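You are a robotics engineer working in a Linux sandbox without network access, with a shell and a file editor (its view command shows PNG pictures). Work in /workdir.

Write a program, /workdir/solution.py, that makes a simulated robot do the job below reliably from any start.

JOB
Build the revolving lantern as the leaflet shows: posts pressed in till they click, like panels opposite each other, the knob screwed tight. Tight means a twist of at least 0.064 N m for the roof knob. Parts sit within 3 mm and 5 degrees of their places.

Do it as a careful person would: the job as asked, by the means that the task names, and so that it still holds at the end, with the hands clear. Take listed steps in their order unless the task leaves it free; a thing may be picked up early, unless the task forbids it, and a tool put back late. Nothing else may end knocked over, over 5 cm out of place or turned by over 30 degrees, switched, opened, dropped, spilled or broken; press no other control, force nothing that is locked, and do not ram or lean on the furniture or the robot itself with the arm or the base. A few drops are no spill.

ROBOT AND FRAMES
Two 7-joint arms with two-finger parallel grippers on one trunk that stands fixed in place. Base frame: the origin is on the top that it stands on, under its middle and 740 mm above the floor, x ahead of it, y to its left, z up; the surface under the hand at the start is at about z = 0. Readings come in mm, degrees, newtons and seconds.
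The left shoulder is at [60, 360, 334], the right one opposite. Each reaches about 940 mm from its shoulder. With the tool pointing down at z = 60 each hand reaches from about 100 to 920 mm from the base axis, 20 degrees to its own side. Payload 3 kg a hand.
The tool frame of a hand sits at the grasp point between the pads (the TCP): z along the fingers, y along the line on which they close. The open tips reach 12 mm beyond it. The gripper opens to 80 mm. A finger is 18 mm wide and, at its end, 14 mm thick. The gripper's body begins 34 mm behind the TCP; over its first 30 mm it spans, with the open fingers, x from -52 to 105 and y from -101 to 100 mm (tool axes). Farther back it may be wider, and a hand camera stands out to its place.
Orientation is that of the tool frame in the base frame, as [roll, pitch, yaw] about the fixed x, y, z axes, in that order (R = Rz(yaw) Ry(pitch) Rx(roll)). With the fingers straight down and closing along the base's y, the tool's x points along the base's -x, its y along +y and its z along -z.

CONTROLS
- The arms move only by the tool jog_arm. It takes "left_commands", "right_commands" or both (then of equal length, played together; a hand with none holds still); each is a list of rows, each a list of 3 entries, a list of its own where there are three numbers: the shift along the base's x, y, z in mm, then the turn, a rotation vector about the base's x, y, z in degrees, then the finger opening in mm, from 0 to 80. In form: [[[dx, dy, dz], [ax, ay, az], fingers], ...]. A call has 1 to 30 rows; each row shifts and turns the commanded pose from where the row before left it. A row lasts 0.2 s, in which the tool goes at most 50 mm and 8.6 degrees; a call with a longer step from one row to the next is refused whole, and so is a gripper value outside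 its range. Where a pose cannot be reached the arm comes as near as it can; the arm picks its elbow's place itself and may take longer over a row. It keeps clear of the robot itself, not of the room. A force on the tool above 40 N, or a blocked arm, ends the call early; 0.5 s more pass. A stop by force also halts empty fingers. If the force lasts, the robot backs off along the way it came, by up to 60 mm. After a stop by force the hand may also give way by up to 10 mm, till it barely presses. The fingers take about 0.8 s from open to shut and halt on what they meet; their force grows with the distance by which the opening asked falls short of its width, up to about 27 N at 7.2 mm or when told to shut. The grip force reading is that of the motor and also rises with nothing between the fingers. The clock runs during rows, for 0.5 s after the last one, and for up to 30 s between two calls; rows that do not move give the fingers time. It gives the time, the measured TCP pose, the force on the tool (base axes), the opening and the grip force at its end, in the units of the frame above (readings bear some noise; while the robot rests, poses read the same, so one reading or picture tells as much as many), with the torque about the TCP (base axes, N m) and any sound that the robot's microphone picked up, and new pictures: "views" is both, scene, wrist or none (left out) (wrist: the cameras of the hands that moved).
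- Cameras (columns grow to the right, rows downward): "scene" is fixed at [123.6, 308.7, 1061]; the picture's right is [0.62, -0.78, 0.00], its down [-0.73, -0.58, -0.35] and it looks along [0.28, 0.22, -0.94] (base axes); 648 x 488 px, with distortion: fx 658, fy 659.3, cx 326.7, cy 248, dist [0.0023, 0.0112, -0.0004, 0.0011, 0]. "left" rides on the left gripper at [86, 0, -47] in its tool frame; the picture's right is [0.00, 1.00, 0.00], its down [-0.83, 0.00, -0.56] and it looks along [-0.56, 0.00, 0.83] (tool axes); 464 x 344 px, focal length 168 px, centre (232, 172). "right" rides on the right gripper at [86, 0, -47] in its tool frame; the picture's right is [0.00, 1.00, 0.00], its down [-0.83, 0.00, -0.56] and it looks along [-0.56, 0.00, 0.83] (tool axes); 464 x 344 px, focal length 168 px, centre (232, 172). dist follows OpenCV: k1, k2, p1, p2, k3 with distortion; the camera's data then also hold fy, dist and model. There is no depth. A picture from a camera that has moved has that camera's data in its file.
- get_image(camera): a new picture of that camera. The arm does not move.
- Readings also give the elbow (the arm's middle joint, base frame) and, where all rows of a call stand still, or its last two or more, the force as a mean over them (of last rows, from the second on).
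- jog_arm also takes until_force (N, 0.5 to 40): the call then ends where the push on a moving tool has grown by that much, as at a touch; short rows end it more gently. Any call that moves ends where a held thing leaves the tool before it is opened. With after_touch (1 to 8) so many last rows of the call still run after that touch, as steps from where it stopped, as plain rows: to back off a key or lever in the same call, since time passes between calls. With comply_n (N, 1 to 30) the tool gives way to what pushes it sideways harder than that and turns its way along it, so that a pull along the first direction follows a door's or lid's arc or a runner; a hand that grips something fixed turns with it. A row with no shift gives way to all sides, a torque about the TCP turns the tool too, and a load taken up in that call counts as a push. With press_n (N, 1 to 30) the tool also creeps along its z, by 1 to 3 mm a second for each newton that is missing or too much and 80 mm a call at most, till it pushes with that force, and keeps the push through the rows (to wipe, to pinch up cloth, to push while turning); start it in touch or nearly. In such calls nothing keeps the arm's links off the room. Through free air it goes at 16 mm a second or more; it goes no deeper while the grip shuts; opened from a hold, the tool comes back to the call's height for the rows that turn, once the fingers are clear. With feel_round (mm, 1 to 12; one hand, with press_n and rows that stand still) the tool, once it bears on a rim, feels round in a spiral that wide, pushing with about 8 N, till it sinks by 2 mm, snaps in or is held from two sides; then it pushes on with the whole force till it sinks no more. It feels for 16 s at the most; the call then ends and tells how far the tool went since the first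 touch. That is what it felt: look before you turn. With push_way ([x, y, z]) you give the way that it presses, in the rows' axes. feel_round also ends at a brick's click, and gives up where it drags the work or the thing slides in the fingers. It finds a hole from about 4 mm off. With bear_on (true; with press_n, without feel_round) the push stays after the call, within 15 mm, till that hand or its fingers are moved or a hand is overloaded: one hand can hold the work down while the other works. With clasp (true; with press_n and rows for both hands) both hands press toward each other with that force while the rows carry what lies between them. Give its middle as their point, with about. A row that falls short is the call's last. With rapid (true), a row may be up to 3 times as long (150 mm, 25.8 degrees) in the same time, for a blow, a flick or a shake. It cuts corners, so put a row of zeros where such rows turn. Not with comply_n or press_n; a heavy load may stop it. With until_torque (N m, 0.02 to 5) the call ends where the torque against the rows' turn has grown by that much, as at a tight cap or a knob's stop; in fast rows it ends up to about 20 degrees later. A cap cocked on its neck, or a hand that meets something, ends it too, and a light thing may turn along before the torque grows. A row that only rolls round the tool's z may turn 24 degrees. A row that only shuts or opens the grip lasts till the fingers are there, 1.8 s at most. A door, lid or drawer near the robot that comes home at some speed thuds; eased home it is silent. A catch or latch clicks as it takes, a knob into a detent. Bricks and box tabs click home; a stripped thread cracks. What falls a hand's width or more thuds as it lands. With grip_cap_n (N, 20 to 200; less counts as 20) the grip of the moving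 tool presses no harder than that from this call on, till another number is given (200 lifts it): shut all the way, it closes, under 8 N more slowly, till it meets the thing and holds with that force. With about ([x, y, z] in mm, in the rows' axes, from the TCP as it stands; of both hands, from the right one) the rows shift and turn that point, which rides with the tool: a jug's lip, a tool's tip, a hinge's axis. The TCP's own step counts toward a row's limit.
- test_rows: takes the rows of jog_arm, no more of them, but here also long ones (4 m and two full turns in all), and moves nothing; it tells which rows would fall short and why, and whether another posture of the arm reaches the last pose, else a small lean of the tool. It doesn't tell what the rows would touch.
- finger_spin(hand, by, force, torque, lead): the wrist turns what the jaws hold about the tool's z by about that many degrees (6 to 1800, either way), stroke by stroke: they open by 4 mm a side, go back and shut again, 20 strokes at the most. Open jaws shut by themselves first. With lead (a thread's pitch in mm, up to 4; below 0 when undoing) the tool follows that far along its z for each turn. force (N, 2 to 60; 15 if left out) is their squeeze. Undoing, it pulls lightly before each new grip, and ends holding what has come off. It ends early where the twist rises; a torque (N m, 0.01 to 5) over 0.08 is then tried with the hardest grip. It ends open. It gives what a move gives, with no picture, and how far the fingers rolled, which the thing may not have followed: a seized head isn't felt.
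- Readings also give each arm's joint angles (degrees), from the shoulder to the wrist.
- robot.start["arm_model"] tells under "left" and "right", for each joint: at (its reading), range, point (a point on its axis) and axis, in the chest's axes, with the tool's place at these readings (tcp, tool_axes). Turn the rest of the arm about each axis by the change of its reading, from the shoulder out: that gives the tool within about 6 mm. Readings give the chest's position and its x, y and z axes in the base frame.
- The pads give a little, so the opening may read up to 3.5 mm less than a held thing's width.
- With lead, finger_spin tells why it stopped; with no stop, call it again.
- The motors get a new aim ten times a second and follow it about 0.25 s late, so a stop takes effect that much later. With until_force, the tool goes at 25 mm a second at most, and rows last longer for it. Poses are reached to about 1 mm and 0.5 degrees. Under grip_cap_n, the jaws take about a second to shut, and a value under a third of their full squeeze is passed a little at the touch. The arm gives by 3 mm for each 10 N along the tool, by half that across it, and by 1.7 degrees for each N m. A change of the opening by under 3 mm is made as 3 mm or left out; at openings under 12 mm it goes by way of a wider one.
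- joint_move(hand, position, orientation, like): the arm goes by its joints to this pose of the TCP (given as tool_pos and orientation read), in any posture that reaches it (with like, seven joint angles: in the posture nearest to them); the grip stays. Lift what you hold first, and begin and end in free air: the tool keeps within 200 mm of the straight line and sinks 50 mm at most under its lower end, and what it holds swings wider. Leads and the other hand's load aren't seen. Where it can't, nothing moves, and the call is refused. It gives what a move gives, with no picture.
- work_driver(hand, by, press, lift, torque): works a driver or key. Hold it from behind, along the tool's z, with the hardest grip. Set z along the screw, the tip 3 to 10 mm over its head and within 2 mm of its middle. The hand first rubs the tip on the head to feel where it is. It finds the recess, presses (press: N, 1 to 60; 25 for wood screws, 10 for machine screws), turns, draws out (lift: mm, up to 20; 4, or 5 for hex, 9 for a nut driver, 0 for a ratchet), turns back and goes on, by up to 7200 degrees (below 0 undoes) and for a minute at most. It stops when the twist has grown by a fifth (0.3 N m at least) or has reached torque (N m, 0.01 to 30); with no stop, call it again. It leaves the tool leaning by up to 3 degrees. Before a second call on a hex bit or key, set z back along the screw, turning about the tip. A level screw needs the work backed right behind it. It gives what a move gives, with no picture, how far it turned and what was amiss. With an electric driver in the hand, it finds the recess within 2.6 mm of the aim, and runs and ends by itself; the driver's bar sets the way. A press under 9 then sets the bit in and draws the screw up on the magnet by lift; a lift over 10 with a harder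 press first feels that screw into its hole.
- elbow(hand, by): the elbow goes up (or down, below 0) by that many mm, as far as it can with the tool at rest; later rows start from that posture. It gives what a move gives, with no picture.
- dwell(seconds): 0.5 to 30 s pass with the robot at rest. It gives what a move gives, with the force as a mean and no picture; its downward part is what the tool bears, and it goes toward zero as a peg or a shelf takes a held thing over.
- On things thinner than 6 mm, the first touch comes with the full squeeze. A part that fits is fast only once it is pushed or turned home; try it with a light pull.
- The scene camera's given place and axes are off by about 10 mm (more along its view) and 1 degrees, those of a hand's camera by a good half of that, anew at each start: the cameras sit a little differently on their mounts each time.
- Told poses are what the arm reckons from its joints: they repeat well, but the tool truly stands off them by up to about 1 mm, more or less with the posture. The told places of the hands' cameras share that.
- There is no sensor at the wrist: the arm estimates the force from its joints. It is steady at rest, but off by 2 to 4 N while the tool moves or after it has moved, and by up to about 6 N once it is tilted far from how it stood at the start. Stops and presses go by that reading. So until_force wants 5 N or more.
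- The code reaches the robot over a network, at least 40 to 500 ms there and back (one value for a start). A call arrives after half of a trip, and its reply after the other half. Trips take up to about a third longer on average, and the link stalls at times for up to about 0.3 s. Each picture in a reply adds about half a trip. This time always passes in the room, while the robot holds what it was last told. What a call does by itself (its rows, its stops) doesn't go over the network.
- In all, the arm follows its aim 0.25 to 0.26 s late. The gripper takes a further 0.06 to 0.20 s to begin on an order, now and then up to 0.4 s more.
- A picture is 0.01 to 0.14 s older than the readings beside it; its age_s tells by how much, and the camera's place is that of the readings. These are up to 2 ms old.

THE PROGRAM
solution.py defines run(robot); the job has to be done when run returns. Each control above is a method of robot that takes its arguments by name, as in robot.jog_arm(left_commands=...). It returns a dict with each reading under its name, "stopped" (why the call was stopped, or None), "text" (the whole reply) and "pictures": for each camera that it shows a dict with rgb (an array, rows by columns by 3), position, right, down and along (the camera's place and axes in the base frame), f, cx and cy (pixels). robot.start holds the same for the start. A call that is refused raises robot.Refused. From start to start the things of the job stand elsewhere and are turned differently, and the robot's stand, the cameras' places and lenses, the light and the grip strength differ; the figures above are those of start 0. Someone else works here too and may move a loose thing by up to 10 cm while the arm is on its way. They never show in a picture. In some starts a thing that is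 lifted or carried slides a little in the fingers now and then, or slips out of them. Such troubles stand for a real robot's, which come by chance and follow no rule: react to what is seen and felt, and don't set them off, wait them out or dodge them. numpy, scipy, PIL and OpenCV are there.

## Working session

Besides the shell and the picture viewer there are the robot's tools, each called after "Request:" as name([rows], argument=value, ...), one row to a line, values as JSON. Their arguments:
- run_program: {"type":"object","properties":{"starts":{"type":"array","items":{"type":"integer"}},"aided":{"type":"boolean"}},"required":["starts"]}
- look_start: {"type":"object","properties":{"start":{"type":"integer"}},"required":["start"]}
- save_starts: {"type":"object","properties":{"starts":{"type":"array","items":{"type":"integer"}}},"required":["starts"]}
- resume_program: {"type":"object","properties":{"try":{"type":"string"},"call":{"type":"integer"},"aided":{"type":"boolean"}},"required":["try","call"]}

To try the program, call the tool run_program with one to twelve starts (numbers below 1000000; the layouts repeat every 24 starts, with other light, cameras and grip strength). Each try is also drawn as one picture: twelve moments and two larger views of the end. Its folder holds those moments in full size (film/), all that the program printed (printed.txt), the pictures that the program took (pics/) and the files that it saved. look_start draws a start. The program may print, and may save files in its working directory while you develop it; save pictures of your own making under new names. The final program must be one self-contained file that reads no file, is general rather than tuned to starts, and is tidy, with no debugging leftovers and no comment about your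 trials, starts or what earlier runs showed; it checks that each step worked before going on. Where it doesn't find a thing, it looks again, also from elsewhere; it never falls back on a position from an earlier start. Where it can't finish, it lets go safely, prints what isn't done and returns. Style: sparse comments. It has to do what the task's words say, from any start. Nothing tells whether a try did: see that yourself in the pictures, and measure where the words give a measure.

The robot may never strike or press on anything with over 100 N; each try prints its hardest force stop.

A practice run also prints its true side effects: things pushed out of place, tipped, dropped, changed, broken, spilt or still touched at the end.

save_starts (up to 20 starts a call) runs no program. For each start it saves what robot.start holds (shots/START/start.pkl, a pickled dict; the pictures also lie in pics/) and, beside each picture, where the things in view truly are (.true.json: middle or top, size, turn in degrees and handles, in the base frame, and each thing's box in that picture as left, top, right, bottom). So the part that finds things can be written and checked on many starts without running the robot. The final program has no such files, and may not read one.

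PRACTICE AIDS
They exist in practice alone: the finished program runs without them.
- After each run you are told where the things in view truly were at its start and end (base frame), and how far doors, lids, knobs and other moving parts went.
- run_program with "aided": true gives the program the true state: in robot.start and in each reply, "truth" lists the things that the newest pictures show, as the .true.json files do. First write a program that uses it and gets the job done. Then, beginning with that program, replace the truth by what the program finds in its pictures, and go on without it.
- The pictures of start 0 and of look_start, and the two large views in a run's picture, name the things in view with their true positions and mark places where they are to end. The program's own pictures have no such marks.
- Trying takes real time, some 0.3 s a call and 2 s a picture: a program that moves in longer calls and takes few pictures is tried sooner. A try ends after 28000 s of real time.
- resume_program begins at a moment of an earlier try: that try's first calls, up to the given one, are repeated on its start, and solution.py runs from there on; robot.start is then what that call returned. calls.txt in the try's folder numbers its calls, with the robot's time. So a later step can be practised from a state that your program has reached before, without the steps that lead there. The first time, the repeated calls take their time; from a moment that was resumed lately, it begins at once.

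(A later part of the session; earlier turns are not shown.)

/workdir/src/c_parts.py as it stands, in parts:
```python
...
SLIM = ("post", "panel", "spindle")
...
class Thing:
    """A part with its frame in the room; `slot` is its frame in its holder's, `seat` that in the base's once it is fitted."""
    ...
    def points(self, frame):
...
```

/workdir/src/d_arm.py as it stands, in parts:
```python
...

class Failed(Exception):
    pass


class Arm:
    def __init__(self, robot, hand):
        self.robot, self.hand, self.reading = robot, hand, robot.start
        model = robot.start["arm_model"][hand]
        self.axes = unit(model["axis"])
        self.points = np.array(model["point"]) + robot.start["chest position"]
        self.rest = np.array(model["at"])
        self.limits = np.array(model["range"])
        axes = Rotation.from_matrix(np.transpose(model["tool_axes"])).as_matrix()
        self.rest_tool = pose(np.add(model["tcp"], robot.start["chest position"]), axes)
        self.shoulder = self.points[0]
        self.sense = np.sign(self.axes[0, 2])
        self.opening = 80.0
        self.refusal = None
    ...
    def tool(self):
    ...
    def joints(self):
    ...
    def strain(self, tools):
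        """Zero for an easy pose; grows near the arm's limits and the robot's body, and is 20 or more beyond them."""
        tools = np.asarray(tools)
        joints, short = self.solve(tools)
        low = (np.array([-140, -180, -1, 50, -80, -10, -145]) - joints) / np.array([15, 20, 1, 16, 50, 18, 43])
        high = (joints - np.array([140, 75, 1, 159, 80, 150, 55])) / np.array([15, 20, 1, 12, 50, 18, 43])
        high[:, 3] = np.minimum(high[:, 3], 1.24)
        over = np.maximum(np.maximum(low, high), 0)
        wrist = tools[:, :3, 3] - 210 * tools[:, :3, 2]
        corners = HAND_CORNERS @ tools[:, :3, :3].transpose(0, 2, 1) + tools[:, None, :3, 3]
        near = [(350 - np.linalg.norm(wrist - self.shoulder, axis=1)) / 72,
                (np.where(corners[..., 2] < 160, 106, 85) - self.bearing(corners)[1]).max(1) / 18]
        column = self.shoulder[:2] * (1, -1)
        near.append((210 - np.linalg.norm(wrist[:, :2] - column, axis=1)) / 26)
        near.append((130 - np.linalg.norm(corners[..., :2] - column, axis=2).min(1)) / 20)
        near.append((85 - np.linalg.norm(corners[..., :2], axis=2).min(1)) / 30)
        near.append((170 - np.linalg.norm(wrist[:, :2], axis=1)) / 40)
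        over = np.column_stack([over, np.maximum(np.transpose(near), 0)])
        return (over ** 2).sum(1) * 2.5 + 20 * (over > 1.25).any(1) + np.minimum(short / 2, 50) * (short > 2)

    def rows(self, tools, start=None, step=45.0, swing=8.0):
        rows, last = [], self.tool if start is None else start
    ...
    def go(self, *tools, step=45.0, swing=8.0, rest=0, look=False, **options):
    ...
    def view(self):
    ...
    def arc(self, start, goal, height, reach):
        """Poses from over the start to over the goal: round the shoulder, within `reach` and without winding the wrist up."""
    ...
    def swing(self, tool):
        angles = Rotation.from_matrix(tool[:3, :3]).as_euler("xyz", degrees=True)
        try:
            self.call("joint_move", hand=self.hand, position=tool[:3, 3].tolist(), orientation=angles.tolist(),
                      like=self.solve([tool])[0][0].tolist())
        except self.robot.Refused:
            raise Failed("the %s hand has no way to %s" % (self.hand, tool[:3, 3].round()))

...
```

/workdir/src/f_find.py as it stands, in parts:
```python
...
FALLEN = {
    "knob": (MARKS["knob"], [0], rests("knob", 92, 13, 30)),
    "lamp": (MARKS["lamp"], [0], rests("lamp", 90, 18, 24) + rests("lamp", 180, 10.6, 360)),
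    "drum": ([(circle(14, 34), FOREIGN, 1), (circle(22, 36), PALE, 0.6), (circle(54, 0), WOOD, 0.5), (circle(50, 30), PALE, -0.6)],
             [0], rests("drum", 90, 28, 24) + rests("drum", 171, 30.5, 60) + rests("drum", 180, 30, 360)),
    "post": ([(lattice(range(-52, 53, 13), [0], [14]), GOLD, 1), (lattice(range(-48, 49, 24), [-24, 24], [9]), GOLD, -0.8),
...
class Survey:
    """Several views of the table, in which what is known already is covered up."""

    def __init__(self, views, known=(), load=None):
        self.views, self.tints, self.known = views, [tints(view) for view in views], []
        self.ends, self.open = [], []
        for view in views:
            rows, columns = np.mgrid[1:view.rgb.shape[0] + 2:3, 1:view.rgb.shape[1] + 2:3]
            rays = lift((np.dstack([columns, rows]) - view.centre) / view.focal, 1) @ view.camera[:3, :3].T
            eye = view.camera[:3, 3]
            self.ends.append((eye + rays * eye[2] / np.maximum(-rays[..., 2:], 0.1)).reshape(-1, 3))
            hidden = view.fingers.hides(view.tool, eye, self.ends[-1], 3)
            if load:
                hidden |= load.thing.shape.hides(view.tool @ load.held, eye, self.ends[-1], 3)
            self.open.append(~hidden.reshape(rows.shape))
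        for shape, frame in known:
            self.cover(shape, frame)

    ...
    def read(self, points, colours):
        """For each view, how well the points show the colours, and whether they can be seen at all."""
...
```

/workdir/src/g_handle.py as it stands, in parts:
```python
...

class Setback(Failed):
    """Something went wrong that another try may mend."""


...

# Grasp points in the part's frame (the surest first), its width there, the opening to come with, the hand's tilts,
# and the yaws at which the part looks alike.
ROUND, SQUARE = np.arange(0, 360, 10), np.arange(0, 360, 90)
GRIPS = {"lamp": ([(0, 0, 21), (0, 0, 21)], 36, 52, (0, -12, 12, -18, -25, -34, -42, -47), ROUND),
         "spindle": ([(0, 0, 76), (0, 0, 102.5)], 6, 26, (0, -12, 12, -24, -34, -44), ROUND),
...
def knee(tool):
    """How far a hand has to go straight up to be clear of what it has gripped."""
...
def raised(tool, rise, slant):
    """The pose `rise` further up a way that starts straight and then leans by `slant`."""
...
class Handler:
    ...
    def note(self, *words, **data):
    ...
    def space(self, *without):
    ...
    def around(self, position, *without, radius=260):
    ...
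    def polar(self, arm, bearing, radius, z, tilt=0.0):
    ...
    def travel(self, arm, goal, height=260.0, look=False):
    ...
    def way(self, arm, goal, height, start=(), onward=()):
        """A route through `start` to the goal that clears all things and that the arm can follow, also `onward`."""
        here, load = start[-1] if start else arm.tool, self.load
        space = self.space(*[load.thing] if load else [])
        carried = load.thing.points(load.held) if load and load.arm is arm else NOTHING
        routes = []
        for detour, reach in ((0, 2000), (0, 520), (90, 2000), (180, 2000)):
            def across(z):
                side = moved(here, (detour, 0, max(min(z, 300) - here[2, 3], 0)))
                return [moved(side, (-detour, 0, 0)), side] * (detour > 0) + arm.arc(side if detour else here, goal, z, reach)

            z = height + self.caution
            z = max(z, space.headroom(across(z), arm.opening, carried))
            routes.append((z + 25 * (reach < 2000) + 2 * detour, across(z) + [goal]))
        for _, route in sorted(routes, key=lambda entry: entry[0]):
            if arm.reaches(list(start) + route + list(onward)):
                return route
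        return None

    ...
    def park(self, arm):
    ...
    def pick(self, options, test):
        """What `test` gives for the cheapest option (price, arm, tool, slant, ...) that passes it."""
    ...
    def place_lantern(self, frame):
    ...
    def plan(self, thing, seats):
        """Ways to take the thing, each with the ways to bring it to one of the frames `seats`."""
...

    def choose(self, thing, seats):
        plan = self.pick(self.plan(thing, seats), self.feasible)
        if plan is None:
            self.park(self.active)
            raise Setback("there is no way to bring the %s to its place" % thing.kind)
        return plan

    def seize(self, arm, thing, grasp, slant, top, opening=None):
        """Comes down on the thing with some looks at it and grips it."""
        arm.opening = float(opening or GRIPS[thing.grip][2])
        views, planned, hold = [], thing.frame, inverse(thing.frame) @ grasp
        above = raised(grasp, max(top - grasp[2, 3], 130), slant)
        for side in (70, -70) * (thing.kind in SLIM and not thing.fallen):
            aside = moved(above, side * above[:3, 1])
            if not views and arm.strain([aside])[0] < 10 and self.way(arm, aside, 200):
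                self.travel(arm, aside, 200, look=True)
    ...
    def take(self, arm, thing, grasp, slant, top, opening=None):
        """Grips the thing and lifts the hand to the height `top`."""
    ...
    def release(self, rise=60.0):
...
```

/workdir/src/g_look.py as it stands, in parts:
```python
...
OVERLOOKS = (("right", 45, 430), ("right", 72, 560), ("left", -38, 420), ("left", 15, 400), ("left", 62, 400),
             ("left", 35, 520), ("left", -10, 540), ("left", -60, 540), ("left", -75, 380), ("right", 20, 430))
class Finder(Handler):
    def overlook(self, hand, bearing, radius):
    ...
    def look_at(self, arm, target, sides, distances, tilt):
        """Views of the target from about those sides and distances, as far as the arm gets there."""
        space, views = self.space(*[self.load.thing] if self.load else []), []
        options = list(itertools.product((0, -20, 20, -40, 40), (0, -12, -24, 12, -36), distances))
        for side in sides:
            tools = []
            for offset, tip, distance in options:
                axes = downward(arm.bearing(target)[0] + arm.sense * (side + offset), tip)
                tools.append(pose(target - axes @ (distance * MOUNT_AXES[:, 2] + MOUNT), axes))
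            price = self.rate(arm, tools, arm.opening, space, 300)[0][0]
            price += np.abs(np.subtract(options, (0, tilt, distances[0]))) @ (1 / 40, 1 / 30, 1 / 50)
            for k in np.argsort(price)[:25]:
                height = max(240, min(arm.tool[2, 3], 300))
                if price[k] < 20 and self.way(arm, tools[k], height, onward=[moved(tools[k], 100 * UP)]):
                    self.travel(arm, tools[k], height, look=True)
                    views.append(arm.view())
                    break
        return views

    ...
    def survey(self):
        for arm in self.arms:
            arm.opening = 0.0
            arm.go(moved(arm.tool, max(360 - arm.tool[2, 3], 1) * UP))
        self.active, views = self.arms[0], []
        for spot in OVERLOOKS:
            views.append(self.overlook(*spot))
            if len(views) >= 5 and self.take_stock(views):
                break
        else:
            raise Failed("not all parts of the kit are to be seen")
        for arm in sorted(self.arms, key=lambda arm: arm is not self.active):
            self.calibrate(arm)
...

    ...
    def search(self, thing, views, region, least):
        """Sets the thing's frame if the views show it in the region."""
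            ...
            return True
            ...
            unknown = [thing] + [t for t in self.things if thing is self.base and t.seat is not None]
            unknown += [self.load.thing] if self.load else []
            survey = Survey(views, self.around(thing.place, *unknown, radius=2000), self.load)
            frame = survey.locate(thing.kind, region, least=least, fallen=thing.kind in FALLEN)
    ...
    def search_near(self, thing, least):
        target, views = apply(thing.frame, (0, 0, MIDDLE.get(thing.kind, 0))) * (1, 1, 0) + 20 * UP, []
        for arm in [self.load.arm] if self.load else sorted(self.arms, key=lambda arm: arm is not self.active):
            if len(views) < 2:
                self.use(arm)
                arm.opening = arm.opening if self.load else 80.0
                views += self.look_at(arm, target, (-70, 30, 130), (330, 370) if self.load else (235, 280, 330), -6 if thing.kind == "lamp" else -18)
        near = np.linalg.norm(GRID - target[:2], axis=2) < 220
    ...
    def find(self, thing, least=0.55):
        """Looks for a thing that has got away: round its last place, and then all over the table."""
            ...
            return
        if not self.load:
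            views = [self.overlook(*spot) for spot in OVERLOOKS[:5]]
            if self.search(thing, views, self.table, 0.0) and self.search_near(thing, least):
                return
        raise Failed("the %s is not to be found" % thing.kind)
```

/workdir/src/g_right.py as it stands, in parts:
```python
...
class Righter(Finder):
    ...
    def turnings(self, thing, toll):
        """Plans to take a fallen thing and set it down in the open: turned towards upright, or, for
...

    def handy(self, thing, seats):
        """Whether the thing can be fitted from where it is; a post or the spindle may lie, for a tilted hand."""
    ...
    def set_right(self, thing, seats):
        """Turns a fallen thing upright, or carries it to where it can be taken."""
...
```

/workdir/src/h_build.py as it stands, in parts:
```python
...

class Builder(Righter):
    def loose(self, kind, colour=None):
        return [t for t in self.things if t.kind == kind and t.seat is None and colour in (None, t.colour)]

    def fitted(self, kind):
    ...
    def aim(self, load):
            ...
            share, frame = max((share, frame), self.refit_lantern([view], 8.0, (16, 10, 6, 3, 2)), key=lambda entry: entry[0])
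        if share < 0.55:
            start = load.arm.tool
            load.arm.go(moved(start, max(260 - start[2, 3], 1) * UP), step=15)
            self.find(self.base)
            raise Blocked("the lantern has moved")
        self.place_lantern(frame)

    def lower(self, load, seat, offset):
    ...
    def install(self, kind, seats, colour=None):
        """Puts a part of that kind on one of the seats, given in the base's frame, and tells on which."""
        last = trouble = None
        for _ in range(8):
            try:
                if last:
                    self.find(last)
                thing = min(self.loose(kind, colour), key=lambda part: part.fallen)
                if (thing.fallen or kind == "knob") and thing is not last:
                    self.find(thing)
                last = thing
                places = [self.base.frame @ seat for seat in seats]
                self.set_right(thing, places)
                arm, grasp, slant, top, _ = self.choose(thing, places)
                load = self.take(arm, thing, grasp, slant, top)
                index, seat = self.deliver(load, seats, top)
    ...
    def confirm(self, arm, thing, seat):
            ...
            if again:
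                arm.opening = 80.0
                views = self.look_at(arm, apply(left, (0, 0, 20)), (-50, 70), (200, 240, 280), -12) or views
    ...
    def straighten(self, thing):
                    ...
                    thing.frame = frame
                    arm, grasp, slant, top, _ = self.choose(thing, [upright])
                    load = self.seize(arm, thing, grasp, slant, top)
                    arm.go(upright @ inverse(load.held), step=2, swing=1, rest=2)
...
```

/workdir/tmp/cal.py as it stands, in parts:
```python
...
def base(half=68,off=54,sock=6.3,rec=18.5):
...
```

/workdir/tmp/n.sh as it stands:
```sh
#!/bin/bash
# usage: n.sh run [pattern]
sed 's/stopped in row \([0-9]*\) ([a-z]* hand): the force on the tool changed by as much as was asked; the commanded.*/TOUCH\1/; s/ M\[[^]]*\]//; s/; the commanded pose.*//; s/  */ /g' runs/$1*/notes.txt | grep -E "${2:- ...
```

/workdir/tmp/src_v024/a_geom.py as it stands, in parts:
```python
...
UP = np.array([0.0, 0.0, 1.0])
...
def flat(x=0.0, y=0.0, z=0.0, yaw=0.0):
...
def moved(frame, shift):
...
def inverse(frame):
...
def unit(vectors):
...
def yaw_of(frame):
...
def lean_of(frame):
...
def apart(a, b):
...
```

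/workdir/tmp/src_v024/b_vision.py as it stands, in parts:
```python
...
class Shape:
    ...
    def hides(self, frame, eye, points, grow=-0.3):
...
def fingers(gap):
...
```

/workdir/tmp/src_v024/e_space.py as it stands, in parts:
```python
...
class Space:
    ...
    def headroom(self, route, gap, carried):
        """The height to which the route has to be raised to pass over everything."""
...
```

```bash
cd /workdir && cat > dev/e16.py <<'EOF'
class Dev(Logged,Builder): pass
def run(robot):
    import re
    d=Dev(robot); L,R=d.arms; out=open('probe.txt','w')
    for arm in d.arms: arm.go(moved(arm.tool,max(360-arm.tool[2,3],1)*UP))
    d.park(R); d.active=L
    lamp=Thing('lamp',flat(31,231)); d.things=[lamp]
    def ask(arm,tools):
        rows=arm.rows(tools,None,2000,170)
        t=robot.test_rows(**{arm.hand+'_commands':rows})['text']
        return len(rows),t[:150]
    P=sorted([p for p in d.plan(lamp,[flat(300,0,14)]) if p[1] is L],key=lambda p:p[0])[:6]
    def tests():
        print(L.joints.round(),file=out)
        for price,arm,grasp,slant,top,goals in P:
            way=[raised(grasp,rise,slant) for rise in (max(top-grasp[2,3],130),108,55,knee(grasp))]
            route=arm.arc(arm.tool,way[0],200,2000)+way+[grasp]
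            print('%.0f'%price,'%.0f %.0f'%(180-lean_of(grasp),yaw_of(grasp)),slant[:2],*ask(arm,route),file=out,flush=True)
    d.park(L); tests()
    d.travel(L,d.polar(L,-40,380,300),300); tests()
    L.swing(d.polar(L,-60,420,300,-30)); tests()
    price,arm,grasp,slant,top,goals=P[0]
    L.swing(moved(raised(grasp,170,slant),(40,0,60))); tests()
EOF
./mk e16
```

```text
(no output)
```

Request:
run_program(starts=[37], aided=true)

```text
start 37: the program ran to its end; ended at 41 s after 38 calls; force stops 0; side effects: none; picture: runs/031_start37/film.png
truly, at the start (base frame, mm): lantern base middle [182.0, -108.0, 11.0], turned 111.0 degrees; red lantern panel middle [387.0, 376.0, 59.0], turned -80.0 degrees; yellow lantern panel middle [466.0, 390.0, 59.0], turned -80.0 degrees; red lantern panel middle [426.0, 383.0, 59.0], turned -80.0 degrees; yellow lantern panel middle [505.0, 397.0, 59.0], turned -80.0 degrees; round lamp middle [31.0, 231.0, 12.0], turned 92.0 degrees; brass spindle middle [314.0, 247.0, 56.0], turned -85.0 degrees; picture drum middle [351.0, -106.0, 29.0], turned 103.0 degrees; top frame middle [261.0, 85.0, 6.0], turned -72.0 degrees; lantern roof middle [447.0, 39.0, 36.0], turned 73.0 degrees; grooved post middle [493.0, 263.0, 75.0], turned -85.0 degrees; grooved post middle [448.0, 259.0, 75.0], turned -85.0 degrees; grooved post middle [404.0, 255.0, 75.0], turned -85.0 degrees; grooved post middle [359.0, 251.0, 75.0], turned -85.0 degrees; roof knob middle [204.0, 417.0, 13.0], turned -137.0 degrees; lantern leaflet middle [649.0, 45.0, 133.0], turned -90.0 degrees
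truly, at the end (base frame, mm): lantern base middle [182.0, -108.0, 11.0], turned 111.0 degrees; red lantern panel middle [387.0, 376.0, 59.0], turned -80.0 degrees; yellow lantern panel middle [466.0, 390.0, 59.0], turned -80.0 degrees; red lantern panel middle [426.0, 383.0, 59.0], turned -80.0 degrees; yellow lantern panel middle [505.0, 397.0, 59.0], turned -80.0 degrees; round lamp middle [31.0, 231.0, 12.0], turned 92.0 degrees; brass spindle middle [314.0, 247.0, 56.0], turned -85.0 degrees; picture drum middle [351.0, -106.0, 29.0], turned 103.0 degrees; top frame middle [261.0, 85.0, 6.0], turned -72.0 degrees; lantern roof middle [447.0, 39.0, 36.0], turned 73.0 degrees; grooved post middle [493.0, 263.0, 75.0], turned -85.0 degrees; grooved post middle [448.0, 259.0, 75.0], turned -85.0 degrees; grooved post middle [404.0, 255.0, 75.0], turned -85.0 degrees; grooved post middle [359.0, 251.0, 75.0], turned -85.0 degrees; steel gear middle [340.0, -805.0, 9.0], turned -81.0 degrees; steel gear middle [245.0, -805.0, 9.0], turned -90.0 degrees
```

```bash
cd /workdir && cat runs/031_start37/probe.txt; cat runs/031_start37/printed.txt | tail
```

```text
[-90.  15. -66. 103.  10. 101. -10.]
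8 47 40 [-0.88 -0.16] 20 left hand would fall short: row 13, 14, 15, 16, 17, 18, 19, 20 (row 13: the arm would meet the robot's body; short by 12.0 mm and 2.0 degrees; no clea
9 47 30 [-0.89 -0.16] 20 left hand would fall short: row 13, 14, 15, 16, 17, 18, 19, 20 (row 13: the arm would meet the robot's body; short by 45.0 mm and 8.0 degrees; no clea
9 47 130 [ 0.74 -0.52] 18 left hand would fall short: row 17, 18 (row 17: the arm would meet the robot's body; short by 34.0 mm and 0.0 degrees; no clear posture reaches the la
10 47 120 [ 0.73 -0.52] 18 left hand would fall short: row 17, 18 (row 17: the arm would meet the robot's body; short by 17.0 mm and 0.0 degrees; another posture of the arm reac
10 47 40 [0. 0.] 19 left hand would fall short: row 14, 15, 16, 17, 18, 19 (row 14: the arm would meet the robot's body; short by 90.0 mm and 22.0 degrees; no clear postu
10 47 50 [-0.88 -0.17] 20 left hand would fall short: row 13, 14, 15, 16, 17, 18, 19, 20 (row 13: the arm would meet the robot's body; short by 11.0 mm and 2.0 degrees; no clea
[ 17. -30.  23. 151.  13.  57. -11.]
8 47 40 [-0.88 -0.16] 11 left hand would fall short: row 4, 5, 6, 7, 8, 9, 10, 11 (row 4: the arm would meet the robot's body; short by 29.0 mm and 6.0 degrees; no clear postu
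9 47 30 [-0.89 -0.16] 11 left hand would fall short: row 4, 5, 6, 7, 8, 9, 10, 11 (row 4: the arm would meet the robot's body; short by 39.0 mm and 8.0 degrees; no clear postu
9 47 130 [ 0.74 -0.52] 8 left hand would fall short: row 7, 8 (row 7: the arm would meet the robot's body; short by 33.0 mm and 0.0 degrees; no clear posture reaches the last 
10 47 120 [ 0.73 -0.52] 8 left hand would fall short: row 7, 8 (row 7: the arm would meet the robot's body; short by 17.0 mm and 0.0 degrees; another posture of the arm reaches
10 47 40 [0. 0.] 10 left hand would fall short: row 4, 5, 6, 7, 8, 9, 10 (row 4: the arm would meet the robot's body; short by 10.0 mm and 2.0 degrees; no clear posture r
10 47 50 [-0.88 -0.17] 11 left hand would fall short: row 4, 5, 6, 7, 8, 9, 10, 11 (row 4: the arm would meet the robot's body; short by 19.0 mm and 3.0 degrees; no clear postu
[ 55.  -1.   5. 122.   0.  89.   0.]
8 47 40 [-0.88 -0.16] 10 left hand would fall short: row 3, 4, 5, 6, 7, 8, 9, 10 (row 3: the arm would meet the robot's body; short by 27.0 mm and 5.0 degrees; no clear postur
9 47 30 [-0.89 -0.16] 10 left hand would fall short: row 3, 4, 5, 6, 7, 8, 9, 10 (row 3: the arm would meet the robot's body; short by 36.0 mm and 7.0 degrees; no clear postur
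9 47 130 [ 0.74 -0.52] 7 left hand would fall short: row 6, 7 (row 6: the arm would meet the robot's body; short by 34.0 mm and 0.0 degrees; no clear posture reaches the last 
10 47 120 [ 0.73 -0.52] 7 left hand would fall short: row 6, 7 (row 6: the arm would meet the robot's body; short by 17.0 mm and 0.0 degrees; another posture of the arm reaches
10 47 40 [0. 0.] 9 left hand would fall short: row 3, 4, 5, 6, 7, 8, 9 (row 3: the arm would meet the robot's body; short by 31.0 mm and 9.0 degrees; no clear posture re
10 47 50 [-0.88 -0.17] 10 left hand would fall short: row 3, 4, 5, 6, 7, 8, 9, 10 (row 3: the arm would meet the robot's body; short by 8.0 mm and 1.0 degrees; no clear posture
[125. -32.   3. 162.  -8.  95. -10.]
8 47 40 [-0.88 -0.16] 7 left hand would fall short: row 5, 6, 7 (row 5: the arm would meet the robot's body; short by 25.0 mm and 0.0 degrees; no clear posture reaches the la
9 47 30 [-0.89 -0.16] 7 left hand would fall short: row 5, 6, 7 (row 5: the arm would meet the robot's body; short by 45.0 mm and 0.0 degrees; no clear posture reaches the la
9 47 130 [ 0.74 -0.52] 9 left hand would fall short: row 2, 3, 4, 5, 6, 7, 8, 9 (row 2: the arm would meet the robot's body; short by 134.0 mm and 22.0 degrees; no clear postu
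10 47 120 [ 0.73 -0.52] 8 left hand would fall short: row 2, 3, 4, 5, 6, 7, 8 (row 2: the arm would meet the robot's body; short by 181.0 mm and 32.0 degrees; another posture o
10 47 40 [0. 0.] 7 left hand would fall short: row 5, 6, 7 (row 5: the arm would meet the robot's body; short by 53.0 mm and 0.0 degrees; no clear posture reaches the la
10 47 50 [-0.88 -0.17] 7 left hand would fall short: row 6, 7 (row 6: the arm would meet the robot's body; short by 50.0 mm and 0.0 degrees; no clear posture reaches the last 
```

```bash
cd /workdir && for f in runs/0[12]*/notes.txt; do sed 's/ M\[[^]]*\]//; s/  */ /g' $f | awk -v f=$f '/^shut/{s=$0; n++} /^LOST/{print f, n, substr(s,1,50), "->", substr($0,1,50)}'; done; echo; for f in runs/0[12]*/notes.txt; do echo -n "$(grep -c '^shut' $f) "; done
```

```text
runs/012_start23/notes.txt 13 shut l t684 [455.6 100.4 56.8] F[0.7 3.2 0.2] gap  -> LOST roof l t688 [412.9 49.5 235.3] F[ 1.4 2.4 -1.
runs/012_start6/notes.txt 13 shut r t686 [425.2 94.5 57.6] F[0.3 0.1 1. ] gap 2 -> LOST roof r t689 [421.4 88.4 226.4] F[-0.8 1.1 -0.
runs/013_start23/notes.txt 5 shut r t208 [455.6 100.6 56.3] F[ 0.4 0.7 -0.4] ga -> LOST roof r t211 [455.8 100.3 189.8] F[0.1 0.7 0.1
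runs/013_start6/notes.txt 1 shut l t285 [426.1 94.9 56.5] F[ 2.7 -2.3 2.8] gap -> LOST roof l t289 [426.5 94.3 231.7] F[ 1.1 -1.8 -0
runs/014_start12/notes.txt 2 shut l t150 [251.5 564.4 105. ] F[ 1. -0.8 0.5] ga -> LOST spindle l t152 [250.7 564.2 130.9] F[0.3 0.2 
runs/014_start20/notes.txt 6 shut r t303 [301. 267.4 119.2] F[1.8 0.4 0.5] gap  -> LOST post r t304 [301.3 267.7 145.8] F[ 0.8 0.7 -2
runs/014_start30/notes.txt 2 shut r t164 [248.3 263.8 104.9] F[ 0.6 -0.2 1.5] g -> LOST spindle r t165 [248.2 264.2 127.6] F[0.1 0.3 
runs/015_start3/notes.txt 1 shut l t106 [164.1 441.3 25.1] F[-0.1 1.1 -1.2] ga -> LOST lamp l t106 [164.1 441.3 25.1] F[-0.1 1.1 -1.
runs/017_start14/notes.txt 15 shut l t649 [492.1 517.5 40.4] F[ 3.3 -0.6 9.2] ga -> LOST knob l t649 [492.1 517.5 40.4] F[ 3.3 -0.6 9.
runs/017_start8/notes.txt 5 shut l t255 [439.1 472.4 113.2] F[-0.3 -0.5 0.3] g -> LOST post l t258 [439.2 471.5 254.1] F[-0.7 -1.6 -
runs/020_start22/notes.txt 6 shut l t405 [ 481.6 -170.1 38.2] F[0.4 0.1 1.3] ga -> LOST drum l t408 [ 481.6 -169.6 209.2] F[ 0.2 0.9 
runs/024_start28/notes.txt 3 shut l t899 [154.7 244. 28.6] F[-0.4 -0.9 -0.7] ga -> LOST lamp l t903 [206.5 181.9 164.8] F[-1.5 -0.3 -
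runs/028_start36/notes.txt 11 shut l t752 [522.2 650.8 106.3] F[1.1 0.5 1.5] gap -> LOST panel l t754 [522.1 650.6 143.9] F[ 1.6 -0.1 
runs/028_start36/notes.txt 13 shut l t853 [563.9 650.5 106.3] F[ 0.6 0.5 -0.1] g -> LOST panel l t862 [358.6 204.2 289.6] F[ 2. -0.9 -
runs/028_start45/notes.txt 1 shut l t178 [273. 403.9 23.7] F[ 0.6 -2.4 2.1] gap -> LOST lamp l t180 [272.5 404. 50.3] F[ 0.2 -1.5 -0.
runs/028_start45/notes.txt 14 shut r t949 [191.6 89.5 15.1] F[1.3 0.6 1.1] gap 2 -> LOST frame r t952 [191.3 89.1 99.7] F[ 0.3 -1.2 -0
runs/028_start45/notes.txt 18 shut r t1208 [287.8 92.4 15.5] F[ 0.6 0.1 -2.1] ga -> LOST knob r t1211 [287.4 92.5 127.2] F[ 1.5 0.4 -0

13 2 0 13 13 10 10 14 14 0 2 3 0 2 15 1 8 12 16 1 14 15 6 14 0 0 1 8 3 1 11 4 17 13 16 15 16 16 0 13 17 13 0 20 1 0 
```

View /workdir/runs/028_start36/film.png

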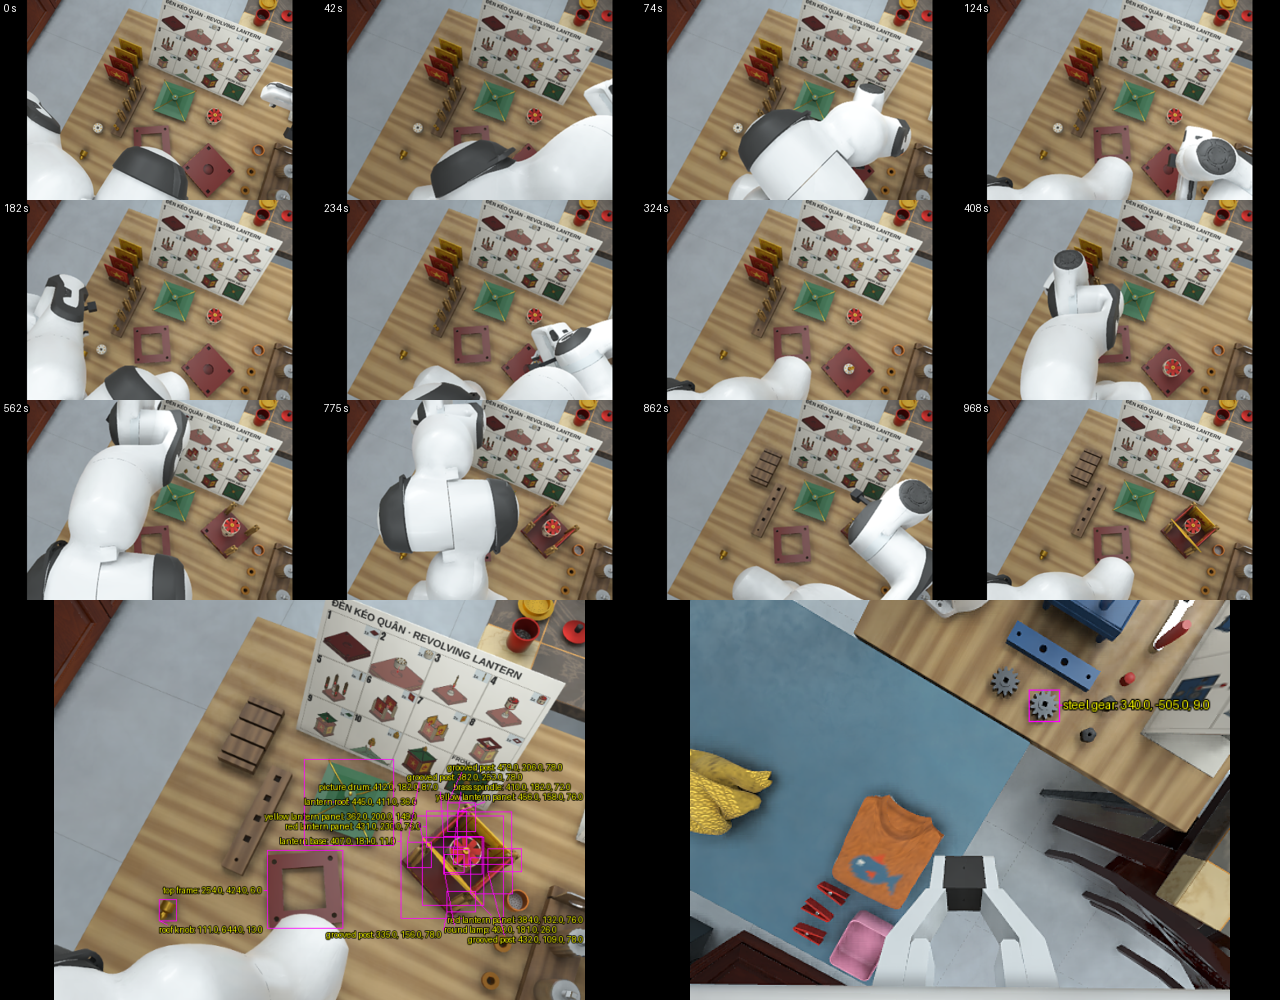

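```bash
cd /workdir && for f in runs/0[12]*/notes.txt; do sed 's/ M\[[^]]*\]//; s/  */ /g' $f | awk -v f=$f '/^shut/{s=$0; n++} /held/{h=$3} /^SLID/{print f, n, h, $0}'; done; echo; tmp/n.sh 028_start36 . | grep -v ^posture | grep -B22 -A2 "^LOST" | cut -c1-130 | tail -50; cat runs/028_start36/calls.txt | awk '$2>850 && $2<866'
```

```text
runs/014_start12/notes.txt 9 panel SLID [ 3.25 -0.22 -3.21] [-0.56 -3.58 0.12]
runs/014_start12/notes.txt 14 roof SLID [ 2.06 -0.18 -1.83] [-0.2 1.21 -1.22]
runs/014_start20/notes.txt 4 drum SLID [-3.88 0.14 -0.9 ] [0.15 0.56 0.41]
runs/014_start20/notes.txt 12 panel SLID [ 1.48 0.11 11.73] [0.14 1.4 0.19]
runs/014_start20/notes.txt 14 roof SLID [ 0.55 -0.11 2.6 ] [ 0.03 0.08 -1.93]
runs/014_start20/notes.txt 14 roof SLID [-0.55 0.01 -1.58] [ 0.1 0.3 -3.11]
runs/014_start20/notes.txt 14 roof SLID [-0.28 0.11 -0.92] [-0.75 -1.96 -4.21]
runs/015_start14/notes.txt 1  SLID [ 1.34 -0.02 -0.51] [ 0.02 -0.12 -0. ]
runs/015_start14/notes.txt 3 drum SLID [-0.92 0.11 -0.41] [-0.09 -4.87 0. ]
runs/015_start14/notes.txt 3 drum SLID [ 1.93 0.01 -3.36] [-0.18 -9.99 0. ]
runs/015_start14/notes.txt 3 drum SLID [-0.41 0.05 0.26] [-0.13 -0.2 -0.01]
runs/015_start3/notes.txt 2 lamp SLID [ 1.05 -0.08 -0.71] [0.74 0.27 0.05]
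runs/017_start14/notes.txt 2 lamp SLID [ 0.15 0.4 -2.54] [-0.28 1.87 -0.11]
runs/017_start14/notes.txt 2 spindle SLID [-0.21 0.07 0.05] [-0.14 0.15 -0.06]
runs/017_start22/notes.txt 1  SLID [ 2.77 0.17 -2.08] [ 0.08 -1.89 -0.02]
runs/017_start3/notes.txt 1 lamp SLID [ 0.86 0.02 -0.76] [-0.92 0.53 -0.09]
runs/017_start3/notes.txt 2 spindle SLID [ 2.63 -0.17 0.6 ] [ 0.25 -2.82 -0.02]
runs/017_start3/notes.txt 2 spindle SLID [ 0.39 0.12 -0.8 ] [ 0.33 0.73 -0.02]
runs/017_start3/notes.txt 2 spindle SLID [ 0.92 -0.09 -1.25] [-0.05 0.65 -0. ]
runs/017_start3/notes.txt 8 panel SLID [3.62 0.05 1.81] [ 0.39 5.54 -0.17]
runs/017_start3/notes.txt 8 panel SLID [-0.18 0.1 -1.38] [-0.6 -0.51 -0.16]
runs/017_start3/notes.txt 8 panel SLID [-0.4 -0.29 -3.91] [0.34 0.18 0.01]
runs/017_start3/notes.txt 8 panel SLID [3.18 0.2 8.66] [ 0.8 6.11 -0.96]
runs/017_start3/notes.txt 8 panel SLID [ 2.12 -0.05 -0.54] [ 0.1 3.51 -0.09]
runs/017_start3/notes.txt 8 l SLID [ 1.78 -0.05 -3.08] [ 0.88 2.78 -0.37]
runs/017_start3/notes.txt 8 panel SLID [ 2.26 -0.13 -0.81] [ 0.26 0.62 -0.03]
runs/017_start3/notes.txt 8 panel SLID [2.16 0.03 2.91] [ 0.43 -0.75 -0.24]
runs/017_start3/notes.txt 8 panel SLID [ 1.98 -0.06 -2.42] [-0.52 -5.05 -0.01]
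runs/017_start3/notes.txt 8 panel SLID [ 0.74 -0.07 -2.18] [-1.08 -4.39 0.32]
runs/017_start3/notes.txt 8 panel SLID [ 1.75 0.27 11.66] [-0.97 3.5 0.52]
runs/017_start3/notes.txt 8 panel SLID [ 0.28 -0.05 -7.33] [ 0.64 -0.75 -0.34]
runs/017_start3/notes.txt 8 panel SLID [ 1.38 -0.1 -2.97] [ 0.23 -1.7 -0.19]
runs/017_start8/notes.txt 1 lamp SLID [ 1.33 0.2 -0.92] [-0.04 0.1 0.02]
runs/017_start8/notes.txt 2 lamp SLID [-2.07 0.01 2.09] [-0.56 -2.68 -0.11]
runs/017_start8/notes.txt 2 spindle SLID [ 1.4 0.12 -2.05] [0.95 2.58 0.23]
runs/017_start8/notes.txt 2 spindle SLID [-3.06 0.15 2.5 ] [-0.13 -0.96 -0.02]
runs/017_start8/notes.txt 11 panel SLID [-1.08 0.07 -2.69] [-0.05 5.35 0.67]
runs/017_start8/notes.txt 12 panel SLID [ 3.78 0.05 -0.58] [0.31 3.33 0.58]
runs/017_start8/notes.txt 12 panel SLID [ 2.31 0.05 -0.74] [-0.07 1.68 -0.07]
runs/017_start8/notes.txt 12 panel SLID [ 0.43 0.1 -0.21] [-0.16 -5.76 -0.01]
runs/017_start8/notes.txt 12 panel SLID [ 1.15 -0.01 -0.81] [-0.15 5.66 -0.1 ]
runs/017_start8/notes.txt 12 panel SLID [-0.89 -0.09 -2.62] [0.03 0.17 0.08]
runs/017_start8/notes.txt 12 panel SLID [ 0.59 -0.14 0.68] [0.25 3.34 0.19]
runs/017_start8/notes.txt 12 panel SLID [ 0.49 0.02 -3.31] [-0.13 -4.39 -0.03]
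runs/017_start8/notes.txt 12 panel SLID [-0.28 0.01 3.12] [-0.06 4.97 0.03]
runs/020_start1/notes.txt 3 drum SLID [-0.11 0.16 -0.02] [ 0.02 -0.55 -0. ]
runs/020_start1/notes.txt 10 panel SLID [ 0.07 -0.16 1.84] [ 0.38 0.06 -0.8 ]
runs/020_start22/notes.txt 3 spindle SLID [ 1.38 -0.28 -4.77] [-0.12 6.37 -0.23]
runs/020_start22/notes.txt 3 spindle SLID [-0.76 -0. -1.92] [-0.11 1.35 -0.14]
runs/020_start22/notes.txt 3 spindle SLID [-2.54 -0.36 1.69] [-0.25 0.13 -0.35]
runs/020_start22/notes.txt 3 spindle SLID [-1.05 -0.13 -1.88] [-0.27 2.2 -0.34]
runs/020_start22/notes.txt 3 spindle SLID [-1.64 -0.05 3.12] [-0.23 -0.88 -0.27]
runs/024_start28/notes.txt 1 lamp SLID [ 4.01 -0.29 2.58] [0.48 1.32 0.05]
runs/024_start28/notes.txt 1 lamp SLID [ 0.45 0.13 -0.32] [-0.07 1.46 0.04]
runs/024_start33/notes.txt 1 lamp SLID [ 2.15 -0.23 -2.41] [-0.1 -2.75 -0. ]
runs/024_start33/notes.txt 1 lamp SLID [ 0.6 -0.01 -1.35] [ 0.17 -5.19 0. ]
runs/024_start33/notes.txt 2 lamp SLID [ 1.41 -0.13 -0.71] [ 0.41 -2.35 -0.02]
runs/024_start33/notes.txt 2 lamp SLID [ 0.32 -0.02 -0.46] [ 0.48 -2.45 -0.03]
runs/024_start33/notes.txt 2 lamp SLID [ 0.66 0.1 -0.95] [-0.05 -5.21 0. ]
runs/024_start33/notes.txt 3 lamp SLID [ 1.27 -0.3 -0.25] [ 0.03 -2.68 0.02]
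runs/024_start33/notes.txt 3 lamp SLID [ 0.81 -0.11 -0.62] [ 0.52 -4.62 -0.03]
runs/024_start33/notes.txt 4 lamp SLID [ 1.6 -0.13 -0.9 ] [-0.17 -1.61 0.02]
runs/024_start33/notes.txt 4 lamp SLID [ 0.18 0.06 -0.67] [ 0.3 -5.55 -0.02]
runs/024_start34/notes.txt 1 lamp SLID [ 3.95 -0. 2.32] [ 0. -1.91 -0. ]
runs/024_start35/notes.txt 1 lamp SLID [ 1.41 -0.09 -2.85] [ 0.1 -2.35 -0. ]
runs/024_start35/notes.txt 2 spindle SLID [-2. 0.25 3.63] [ 0.04 -1.01 -0. ]
runs/024_start35/notes.txt 9 panel SLID [ 0.07 -0.01 -2.57] [-0.06 0.12 -0.68]
runs/026_start29/notes.txt 16 knob SLID [ 0.76 -0.12 0.11] [ 0.41 -0.63 0.02]
runs/026_start29/notes.txt 16 knob SLID [-0.07 0.07 -0.02] [-0.03 -0.36 -0. ]
runs/026_start31/notes.txt 1 lamp SLID [ 2.33 0.19 -2.42] [-0.35 -1.32 0.01]
runs/026_start31/notes.txt 2 spindle SLID [ 0.82 -0.02 0.36] [-0.15 -1.18 0.05]
runs/026_start34/notes.txt 3 drum SLID [-0.11 0.08 0.19] [ 0.02 -0.68 0. ]
runs/026_start34/notes.txt 3 drum SLID [ 0.04 -0.06 0.06] [0.05 0.05 0. ]
runs/026_start35/notes.txt 1 lamp SLID [ 2.43 0.08 -2.41] [-0.05 -1.32 -0. ]
runs/028_start24/notes.txt 1 lamp SLID [ 2.7 0.24 -2.56] [-0.01 -1.94 0.02]
runs/028_start31/notes.txt 1 lamp SLID [ 1.92 0.17 -2.21] [ 0.02 -1.03 -0. ]
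runs/028_start45/notes.txt 2 lamp SLID [ 3.18 0.13 -2.26] [ 0.22 -1.22 0.03]
runs/028_start45/notes.txt 20 knob SLID [-0.23 0.13 0.79] [-0.43 0.69 -0.02]

 pitch -0.00
 err panel [ 0.7 0.5 -0.5] tilt 0 0.1
#105 lantern [-0.08 -0.02 0.31 0.03 0.02 0.03] 0.80
off [-0.17 -0.12 -0.8 ] [-0.05 -0.01 0.16]
#106 held panel 0.93 2.20 2.20
 pitch -0.60
 err panel [0.6 0.5 0.1] tilt 0 0.2
#107 lantern [ 0.03 -0.08 0.45 0.01 0.02 -0. ] 0.79
off [-0.23 -0.07 -0.37] [-0.06 -0.14 -0.33]
in 22.19 l t725 [431.3 228.7 123.2] F[-0.3 1. -1.7] gap 3.1/26 TOUCH25
 truth lantern base [407.0, 181.0, 11.0] 64.00 0 [0.0, 22.0]
 truth red lantern panel [431.0, 230.0, 76.0] -26.00 0 [22.0, 130.0]
 truth red lantern panel [384.0, 132.0, 76.0] -25.00 0 [22.0, 130.0]
#108 lantern [ 0.14 0.27 0.51 -0. 0.01 0.02] 0.85
#109 refit panel [ 0.05 0.46 0. -0.14 -0.64 0.31] 1.00
seat panel 1.00 [-0.15 0.44 0. ] [ 0.15 -0.64 0.31]
== left 4.10 tilt 0 yaw 89 [0. 0.] 
#110 refit panel [-4. -1.64 0.09 -0.08 2.25 -0.05] 0.87
#111 refit panel [-0.26 -0.12 0.07 -0.05 0.17 -0.15] 0.89
down [ 0.08 -0.37 -0.21] l t751 [522.2 650.9 106.3] F[1.1 0.4 1.4] gap 17.9/0 
shut l t752 [522.2 650.8 106.3] F[1.1 0.5 1.5] gap 3.1/25 
LOST panel l t754 [522.1 650.6 143.9] F[ 1.6 -0.1 -0.6] gap 0.0/20 stopped in row 7 (left hand): the held thing left the tool
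Setback: the panel is not in the fingers
search stand [[0.8, 0.64, 0.0], [0.8, 0.64, 0.0], [0.8, 0.33, 0.0]] [502.8 651.27 -0. ]
--
 err panel [ 0.8 -0.8 -0.6] tilt 0 0.0
#118 lantern [ 0.18 0.32 0.13 -0.04 -0.02 0. ] 0.81
off [-0.1 0.55 0.26] [-0. -0.02 0.05]
#119 held panel 0.98 2.31 2.31
 pitch -0.00
 err panel [ 0.5 -0.5 0.7] tilt 0 0.1
#120 lantern [-0.24 -0.16 0.12 -0.02 -0.03 0. ] 0.84
off [-0.15 -0.56 0.55] [-0.06 -0.09 0.03]
in 22.77 l t826 [456.3 156.4 124. ] F[ 1.2 -0.2 0.5] gap 3.1/25 TOUCH25
 truth lantern base [407.0, 181.0, 11.0] 64.00 0 [0.0, 22.0]
 truth red lantern panel [431.0, 230.0, 76.0] -26.00 0 [22.0, 130.0]
 truth yellow lantern panel [456.0, 158.0, 76.0] -116.00 0 [22.0, 130.0]
 truth red lantern panel [384.0, 132.0, 76.0] -25.00 0 [22.0, 130.0]
#121 lantern [ 0.21 0.06 0.37 -0.05 -0.02 -0.03] 0.83
#122 refit panel [-0.1 0.24 0.01 -0.41 0.22 -0.15] 1.00
seat panel 1.00 [-0.17 -0.2 0.01] [-0.02 -0.46 -0.15]
== left 4.63 tilt 0 yaw 89 [0. 0.] 
#123 refit panel [-5.01 -0.96 0.09 -0.22 3.24 -0.13] 0.88
#124 refit panel [-0.06 0.14 0.05 -0.03 0.06 0.1 ] 0.90
down [ 0.47 0.44 -0.26] l t851 [564. 650.5 106.2] F[ 1.2 0.6 -0.4] gap 17.9/0 
shut l t853 [563.9 650.5 106.3] F[ 0.6 0.5 -0.1] gap 3.1/25 
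== left 1.60 tilt 0 yaw 64 [0. 0.] 
LOST panel l t862 [358.6 204.2 289.6] F[ 2. -0.9 -0.7] gap 0.0/19 stopped in row 14 (left hand): the held thing left the tool
Setback: the panel is not in the fingers
search stand [] None
396 851.1 s jog_arm
397 852.9 s jog_arm
398 855.6 s jog_arm
399 857.3 s jog_arm
400 857.8 s test_rows
401 858.3 s test_rows
402 862.1 s jog_arm
403 863.2 s jog_arm
404 863.8 s test_rows
405 864.3 s test_rows
```

```bash
cd /workdir && cp -r src tmp/src_v028 && python3 - <<'EOF'
import re
def sub(f,a,b,n=1):
    s=open(f).read(); assert s.count(a)>=1,(f,a); open(f,'w').write(s.replace(a,b) if n==0 else s.replace(a,b,n))
sub('src/d_arm.py','''        over = np.column_stack([over, np.maximum(np.transpose(near), 0)])
        return (over ** 2).sum(1) * 2.5 + 20 * (over > 1.25).any(1) + np.minimum(short / 2, 50) * (short > 2)
''','''        over = np.column_stack([over, np.maximum(np.transpose(near), 0)])
        beyond = (over[:, :-4] > 1.25).any(1) | (over > 2.2).any(1)
        return (over ** 2).sum(1) * 2.5 + 20 * beyond + np.minimum(short / 2, 50) * (short > 2)
''')
sub('src/d_arm.py','''class Failed(Exception):
    pass
''','''class Failed(Exception):
    pass


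class Setback(Failed):
    """Something went wrong that another try may mend."""


class Blocked(Setback):
    pass


class Lost(Setback):
    def __init__(self, thing, how):
        super().__init__("the %s %s" % (thing.kind, how))
        self.thing = thing
''')
sub('src/d_arm.py','raise Failed("the %s hand has no way','raise Blocked("the %s hand has no way')
s=open('src/g_handle.py').read()
a=s.index('class Setback(Failed)'); b=s.index('# Grasp points in')
s=s[:a]+s[b:]
a=s.index('        routes = []\n        for detour'); b=s.index('        for _, route in sorted(routes')
s=s[:a]+'''        inward, ahead = unit((arm.shoulder - here[:3, 3]) * (1, 1, 0)), np.array([1.0, 0, 0])
        routes, height = [], height + self.caution
        for detour, side, reach in ((0, ahead, 2000), (0, ahead, 520), (90, ahead, 2000), (130, inward, 2000), (180, ahead, 2000)):
            lead = [here, moved(here, detour * side)]
            rise = max(space.headroom(lead, arm.opening, carried), min(height, 230)) - here[2, 3]
            lead = [moved(tool, max(rise, 0) * UP) for tool in lead]
            z = max(height, space.headroom(arm.arc(lead[1], goal, height, reach), arm.opening, carried))
            route = lead * (detour > 0) + arm.arc(lead[1], goal, z, reach) + [goal]
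            routes.append((z + 25 * (reach < 2000) + 2 * detour, route))
'''+s[b:]
s=s.replace('(0, -12, 12, -18, -25, -34, -42, -47), ROUND)','(0, -12, 12, -18, -25, -34, -42, -47, 24), ROUND)')
a=s.index('    def choose(self'); b=s.index('    def seize(self')
s=s[:a]+'''    def choose(self, thing, seats, most=56):
        return self.pick([plan for plan in self.plan(thing, seats) if plan[0] < most], self.feasible)

'''+s[b:]
open('src/g_handle.py','w').write(s)

s=open('src/g_right.py').read()
a=s.index('    def handy(self')
s=s[:a]+'''    def prepare(self, thing, seats):
        """A plan to fit the thing, which is first stood up or carried into the open if need be. A post or
        the spindle may be fitted from lying, with a tilted hand."""
        toll = 16
        for _ in range(7):
            movable = thing.kind in FALLEN and (thing.fallen or thing.kind not in SLIM)
            direct = thing.kind in SLIM or not thing.fallen
            plan = direct and self.choose(thing, seats, 22 if movable and (thing.fallen or thing.kind == "knob") else 56)
            if plan:
                return plan
            plan = movable and self.pick(self.turnings(thing, toll), self.feasible)
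            if not plan:
                break
            arm, grasp, slant, top, goal = plan
            toll = 16 if abs(lean_of(goal) - lean_of(grasp)) > 3 else toll + 10
            width = 2 * np.abs(thing.points(inverse(grasp) @ thing.frame)[:, 1]).max()
            self.note("== stand", 180 - lean_of(goal), goal[:3, 3], width)
            self.take(arm, thing, grasp, slant, top, min(width + 19, 80))
            self.travel(arm, moved(goal, 25 * UP), top)
            arm.go(moved(goal, -UP), step=6, until_force=6)
            self.note("set", arm=arm)
            self.release()
            self.find(thing)
        plan = (thing.kind in SLIM or not thing.fallen) and self.choose(thing, seats)
        if not plan:
            self.park(self.active)
            raise Setback("there is no way to bring the %s to its place" % thing.kind)
        return plan
'''
open('src/g_right.py','w').write(s)

s=open('src/h_build.py').read()
s=s.replace('''        if share < 0.55:
            start = load.arm.tool
            load.arm.go(moved(start, max(260 - start[2, 3], 1) * UP), step=15)
            self.find(self.base)
            raise Blocked("the lantern has moved")
        self.place_lantern(frame)
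''','''        if share > 0.55:
            self.place_lantern(frame)
        elif share < 0.42 and not self.sure:
            raise Lost(self.base, "is not seen where it was")
''')
s=s.replace('''        last = trouble = None
        for _ in range(8):
            try:
                if last:
''','''        last = trouble = None
        self.sure = False
        for _ in range(8):
            try:
                if isinstance(trouble, Lost) and trouble.thing is self.base:
                    before = self.base.frame
                    self.find(self.base)
                    self.sure = apart(before, self.base.frame) < 4
                if last:
''')
s=s.replace('''                places = [self.base.frame @ seat for seat in seats]
                self.set_right(thing, places)
                arm, grasp, slant, top, _ = self.choose(thing, places)
''','''                arm, grasp, slant, top, _ = self.prepare(thing, [self.base.frame @ seat for seat in seats])
''')
s=s.replace('''                    arm, grasp, slant, top, _ = self.choose(thing, [upright])
                    load =''','''                    plan = self.choose(thing, [upright])
                    if not plan:
                        break
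                    arm, grasp, slant, top, _ = plan
                    load =''')
s=s.replace('''class Builder(Righter):
''','''class Builder(Righter):
    sure = False

''')
open('src/h_build.py','w').write(s)

s=open('src/g_look.py').read()
s=s.replace('''            unknown += [self.load.thing] if self.load else []
            survey = Survey(views, self.around(thing.place, *unknown, radius=2000), self.load)''','''            survey = Survey(views, self.around(thing.place, *unknown, radius=2000))''')
s=s.replace('''        for arm in [self.load.arm] if self.load else sorted(self.arms, key=lambda arm: arm is not self.active):''','''        for arm in sorted(self.arms, key=lambda arm: arm is not self.active):''')
s=s.replace('''arm.opening = arm.opening if self.load else 80.0''','arm.opening = 80.0').replace('(330, 370) if self.load else (235, 280, 330)','(235, 280, 330)')
s=s.replace('''        if not self.load:
            views = [self.overlook(*spot) for spot in OVERLOOKS[:5]]
            if self.search(thing, views, self.table, 0.0) and self.search_near(thing, least):
                return
        raise Failed("the %s is not to be found" % thing.kind)''','''        views = [self.overlook(*spot) for spot in OVERLOOKS[:5]]
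        if not (self.search(thing, views, self.table, 0.0) and self.search_near(thing, least)):
            raise Failed("the %s is not to be found" % thing.kind)''')
s=s.replace("space, views = self.space(*[self.load.thing] if self.load else []), []","space, views = self.space(), []")
open('src/g_look.py','w').write(s)
s=open('src/f_find.py').read()
s=s.replace("def __init__(self, views, known=(), load=None):","def __init__(self, views, known=()):")
s=s.replace('''            hidden = view.fingers.hides(view.tool, eye, self.ends[-1], 3)
            if load:
                hidden |= load.thing.shape.hides(view.tool @ load.held, eye, self.ends[-1], 3)
            self.open.append(~hidden.reshape(rows.shape))''','''            self.open.append(~view.fingers.hides(view.tool, eye, self.ends[-1], 3).reshape(rows.shape))''')
open('src/f_find.py','w').write(s)
EOF
./mk e9
```

```text
(no output)
```

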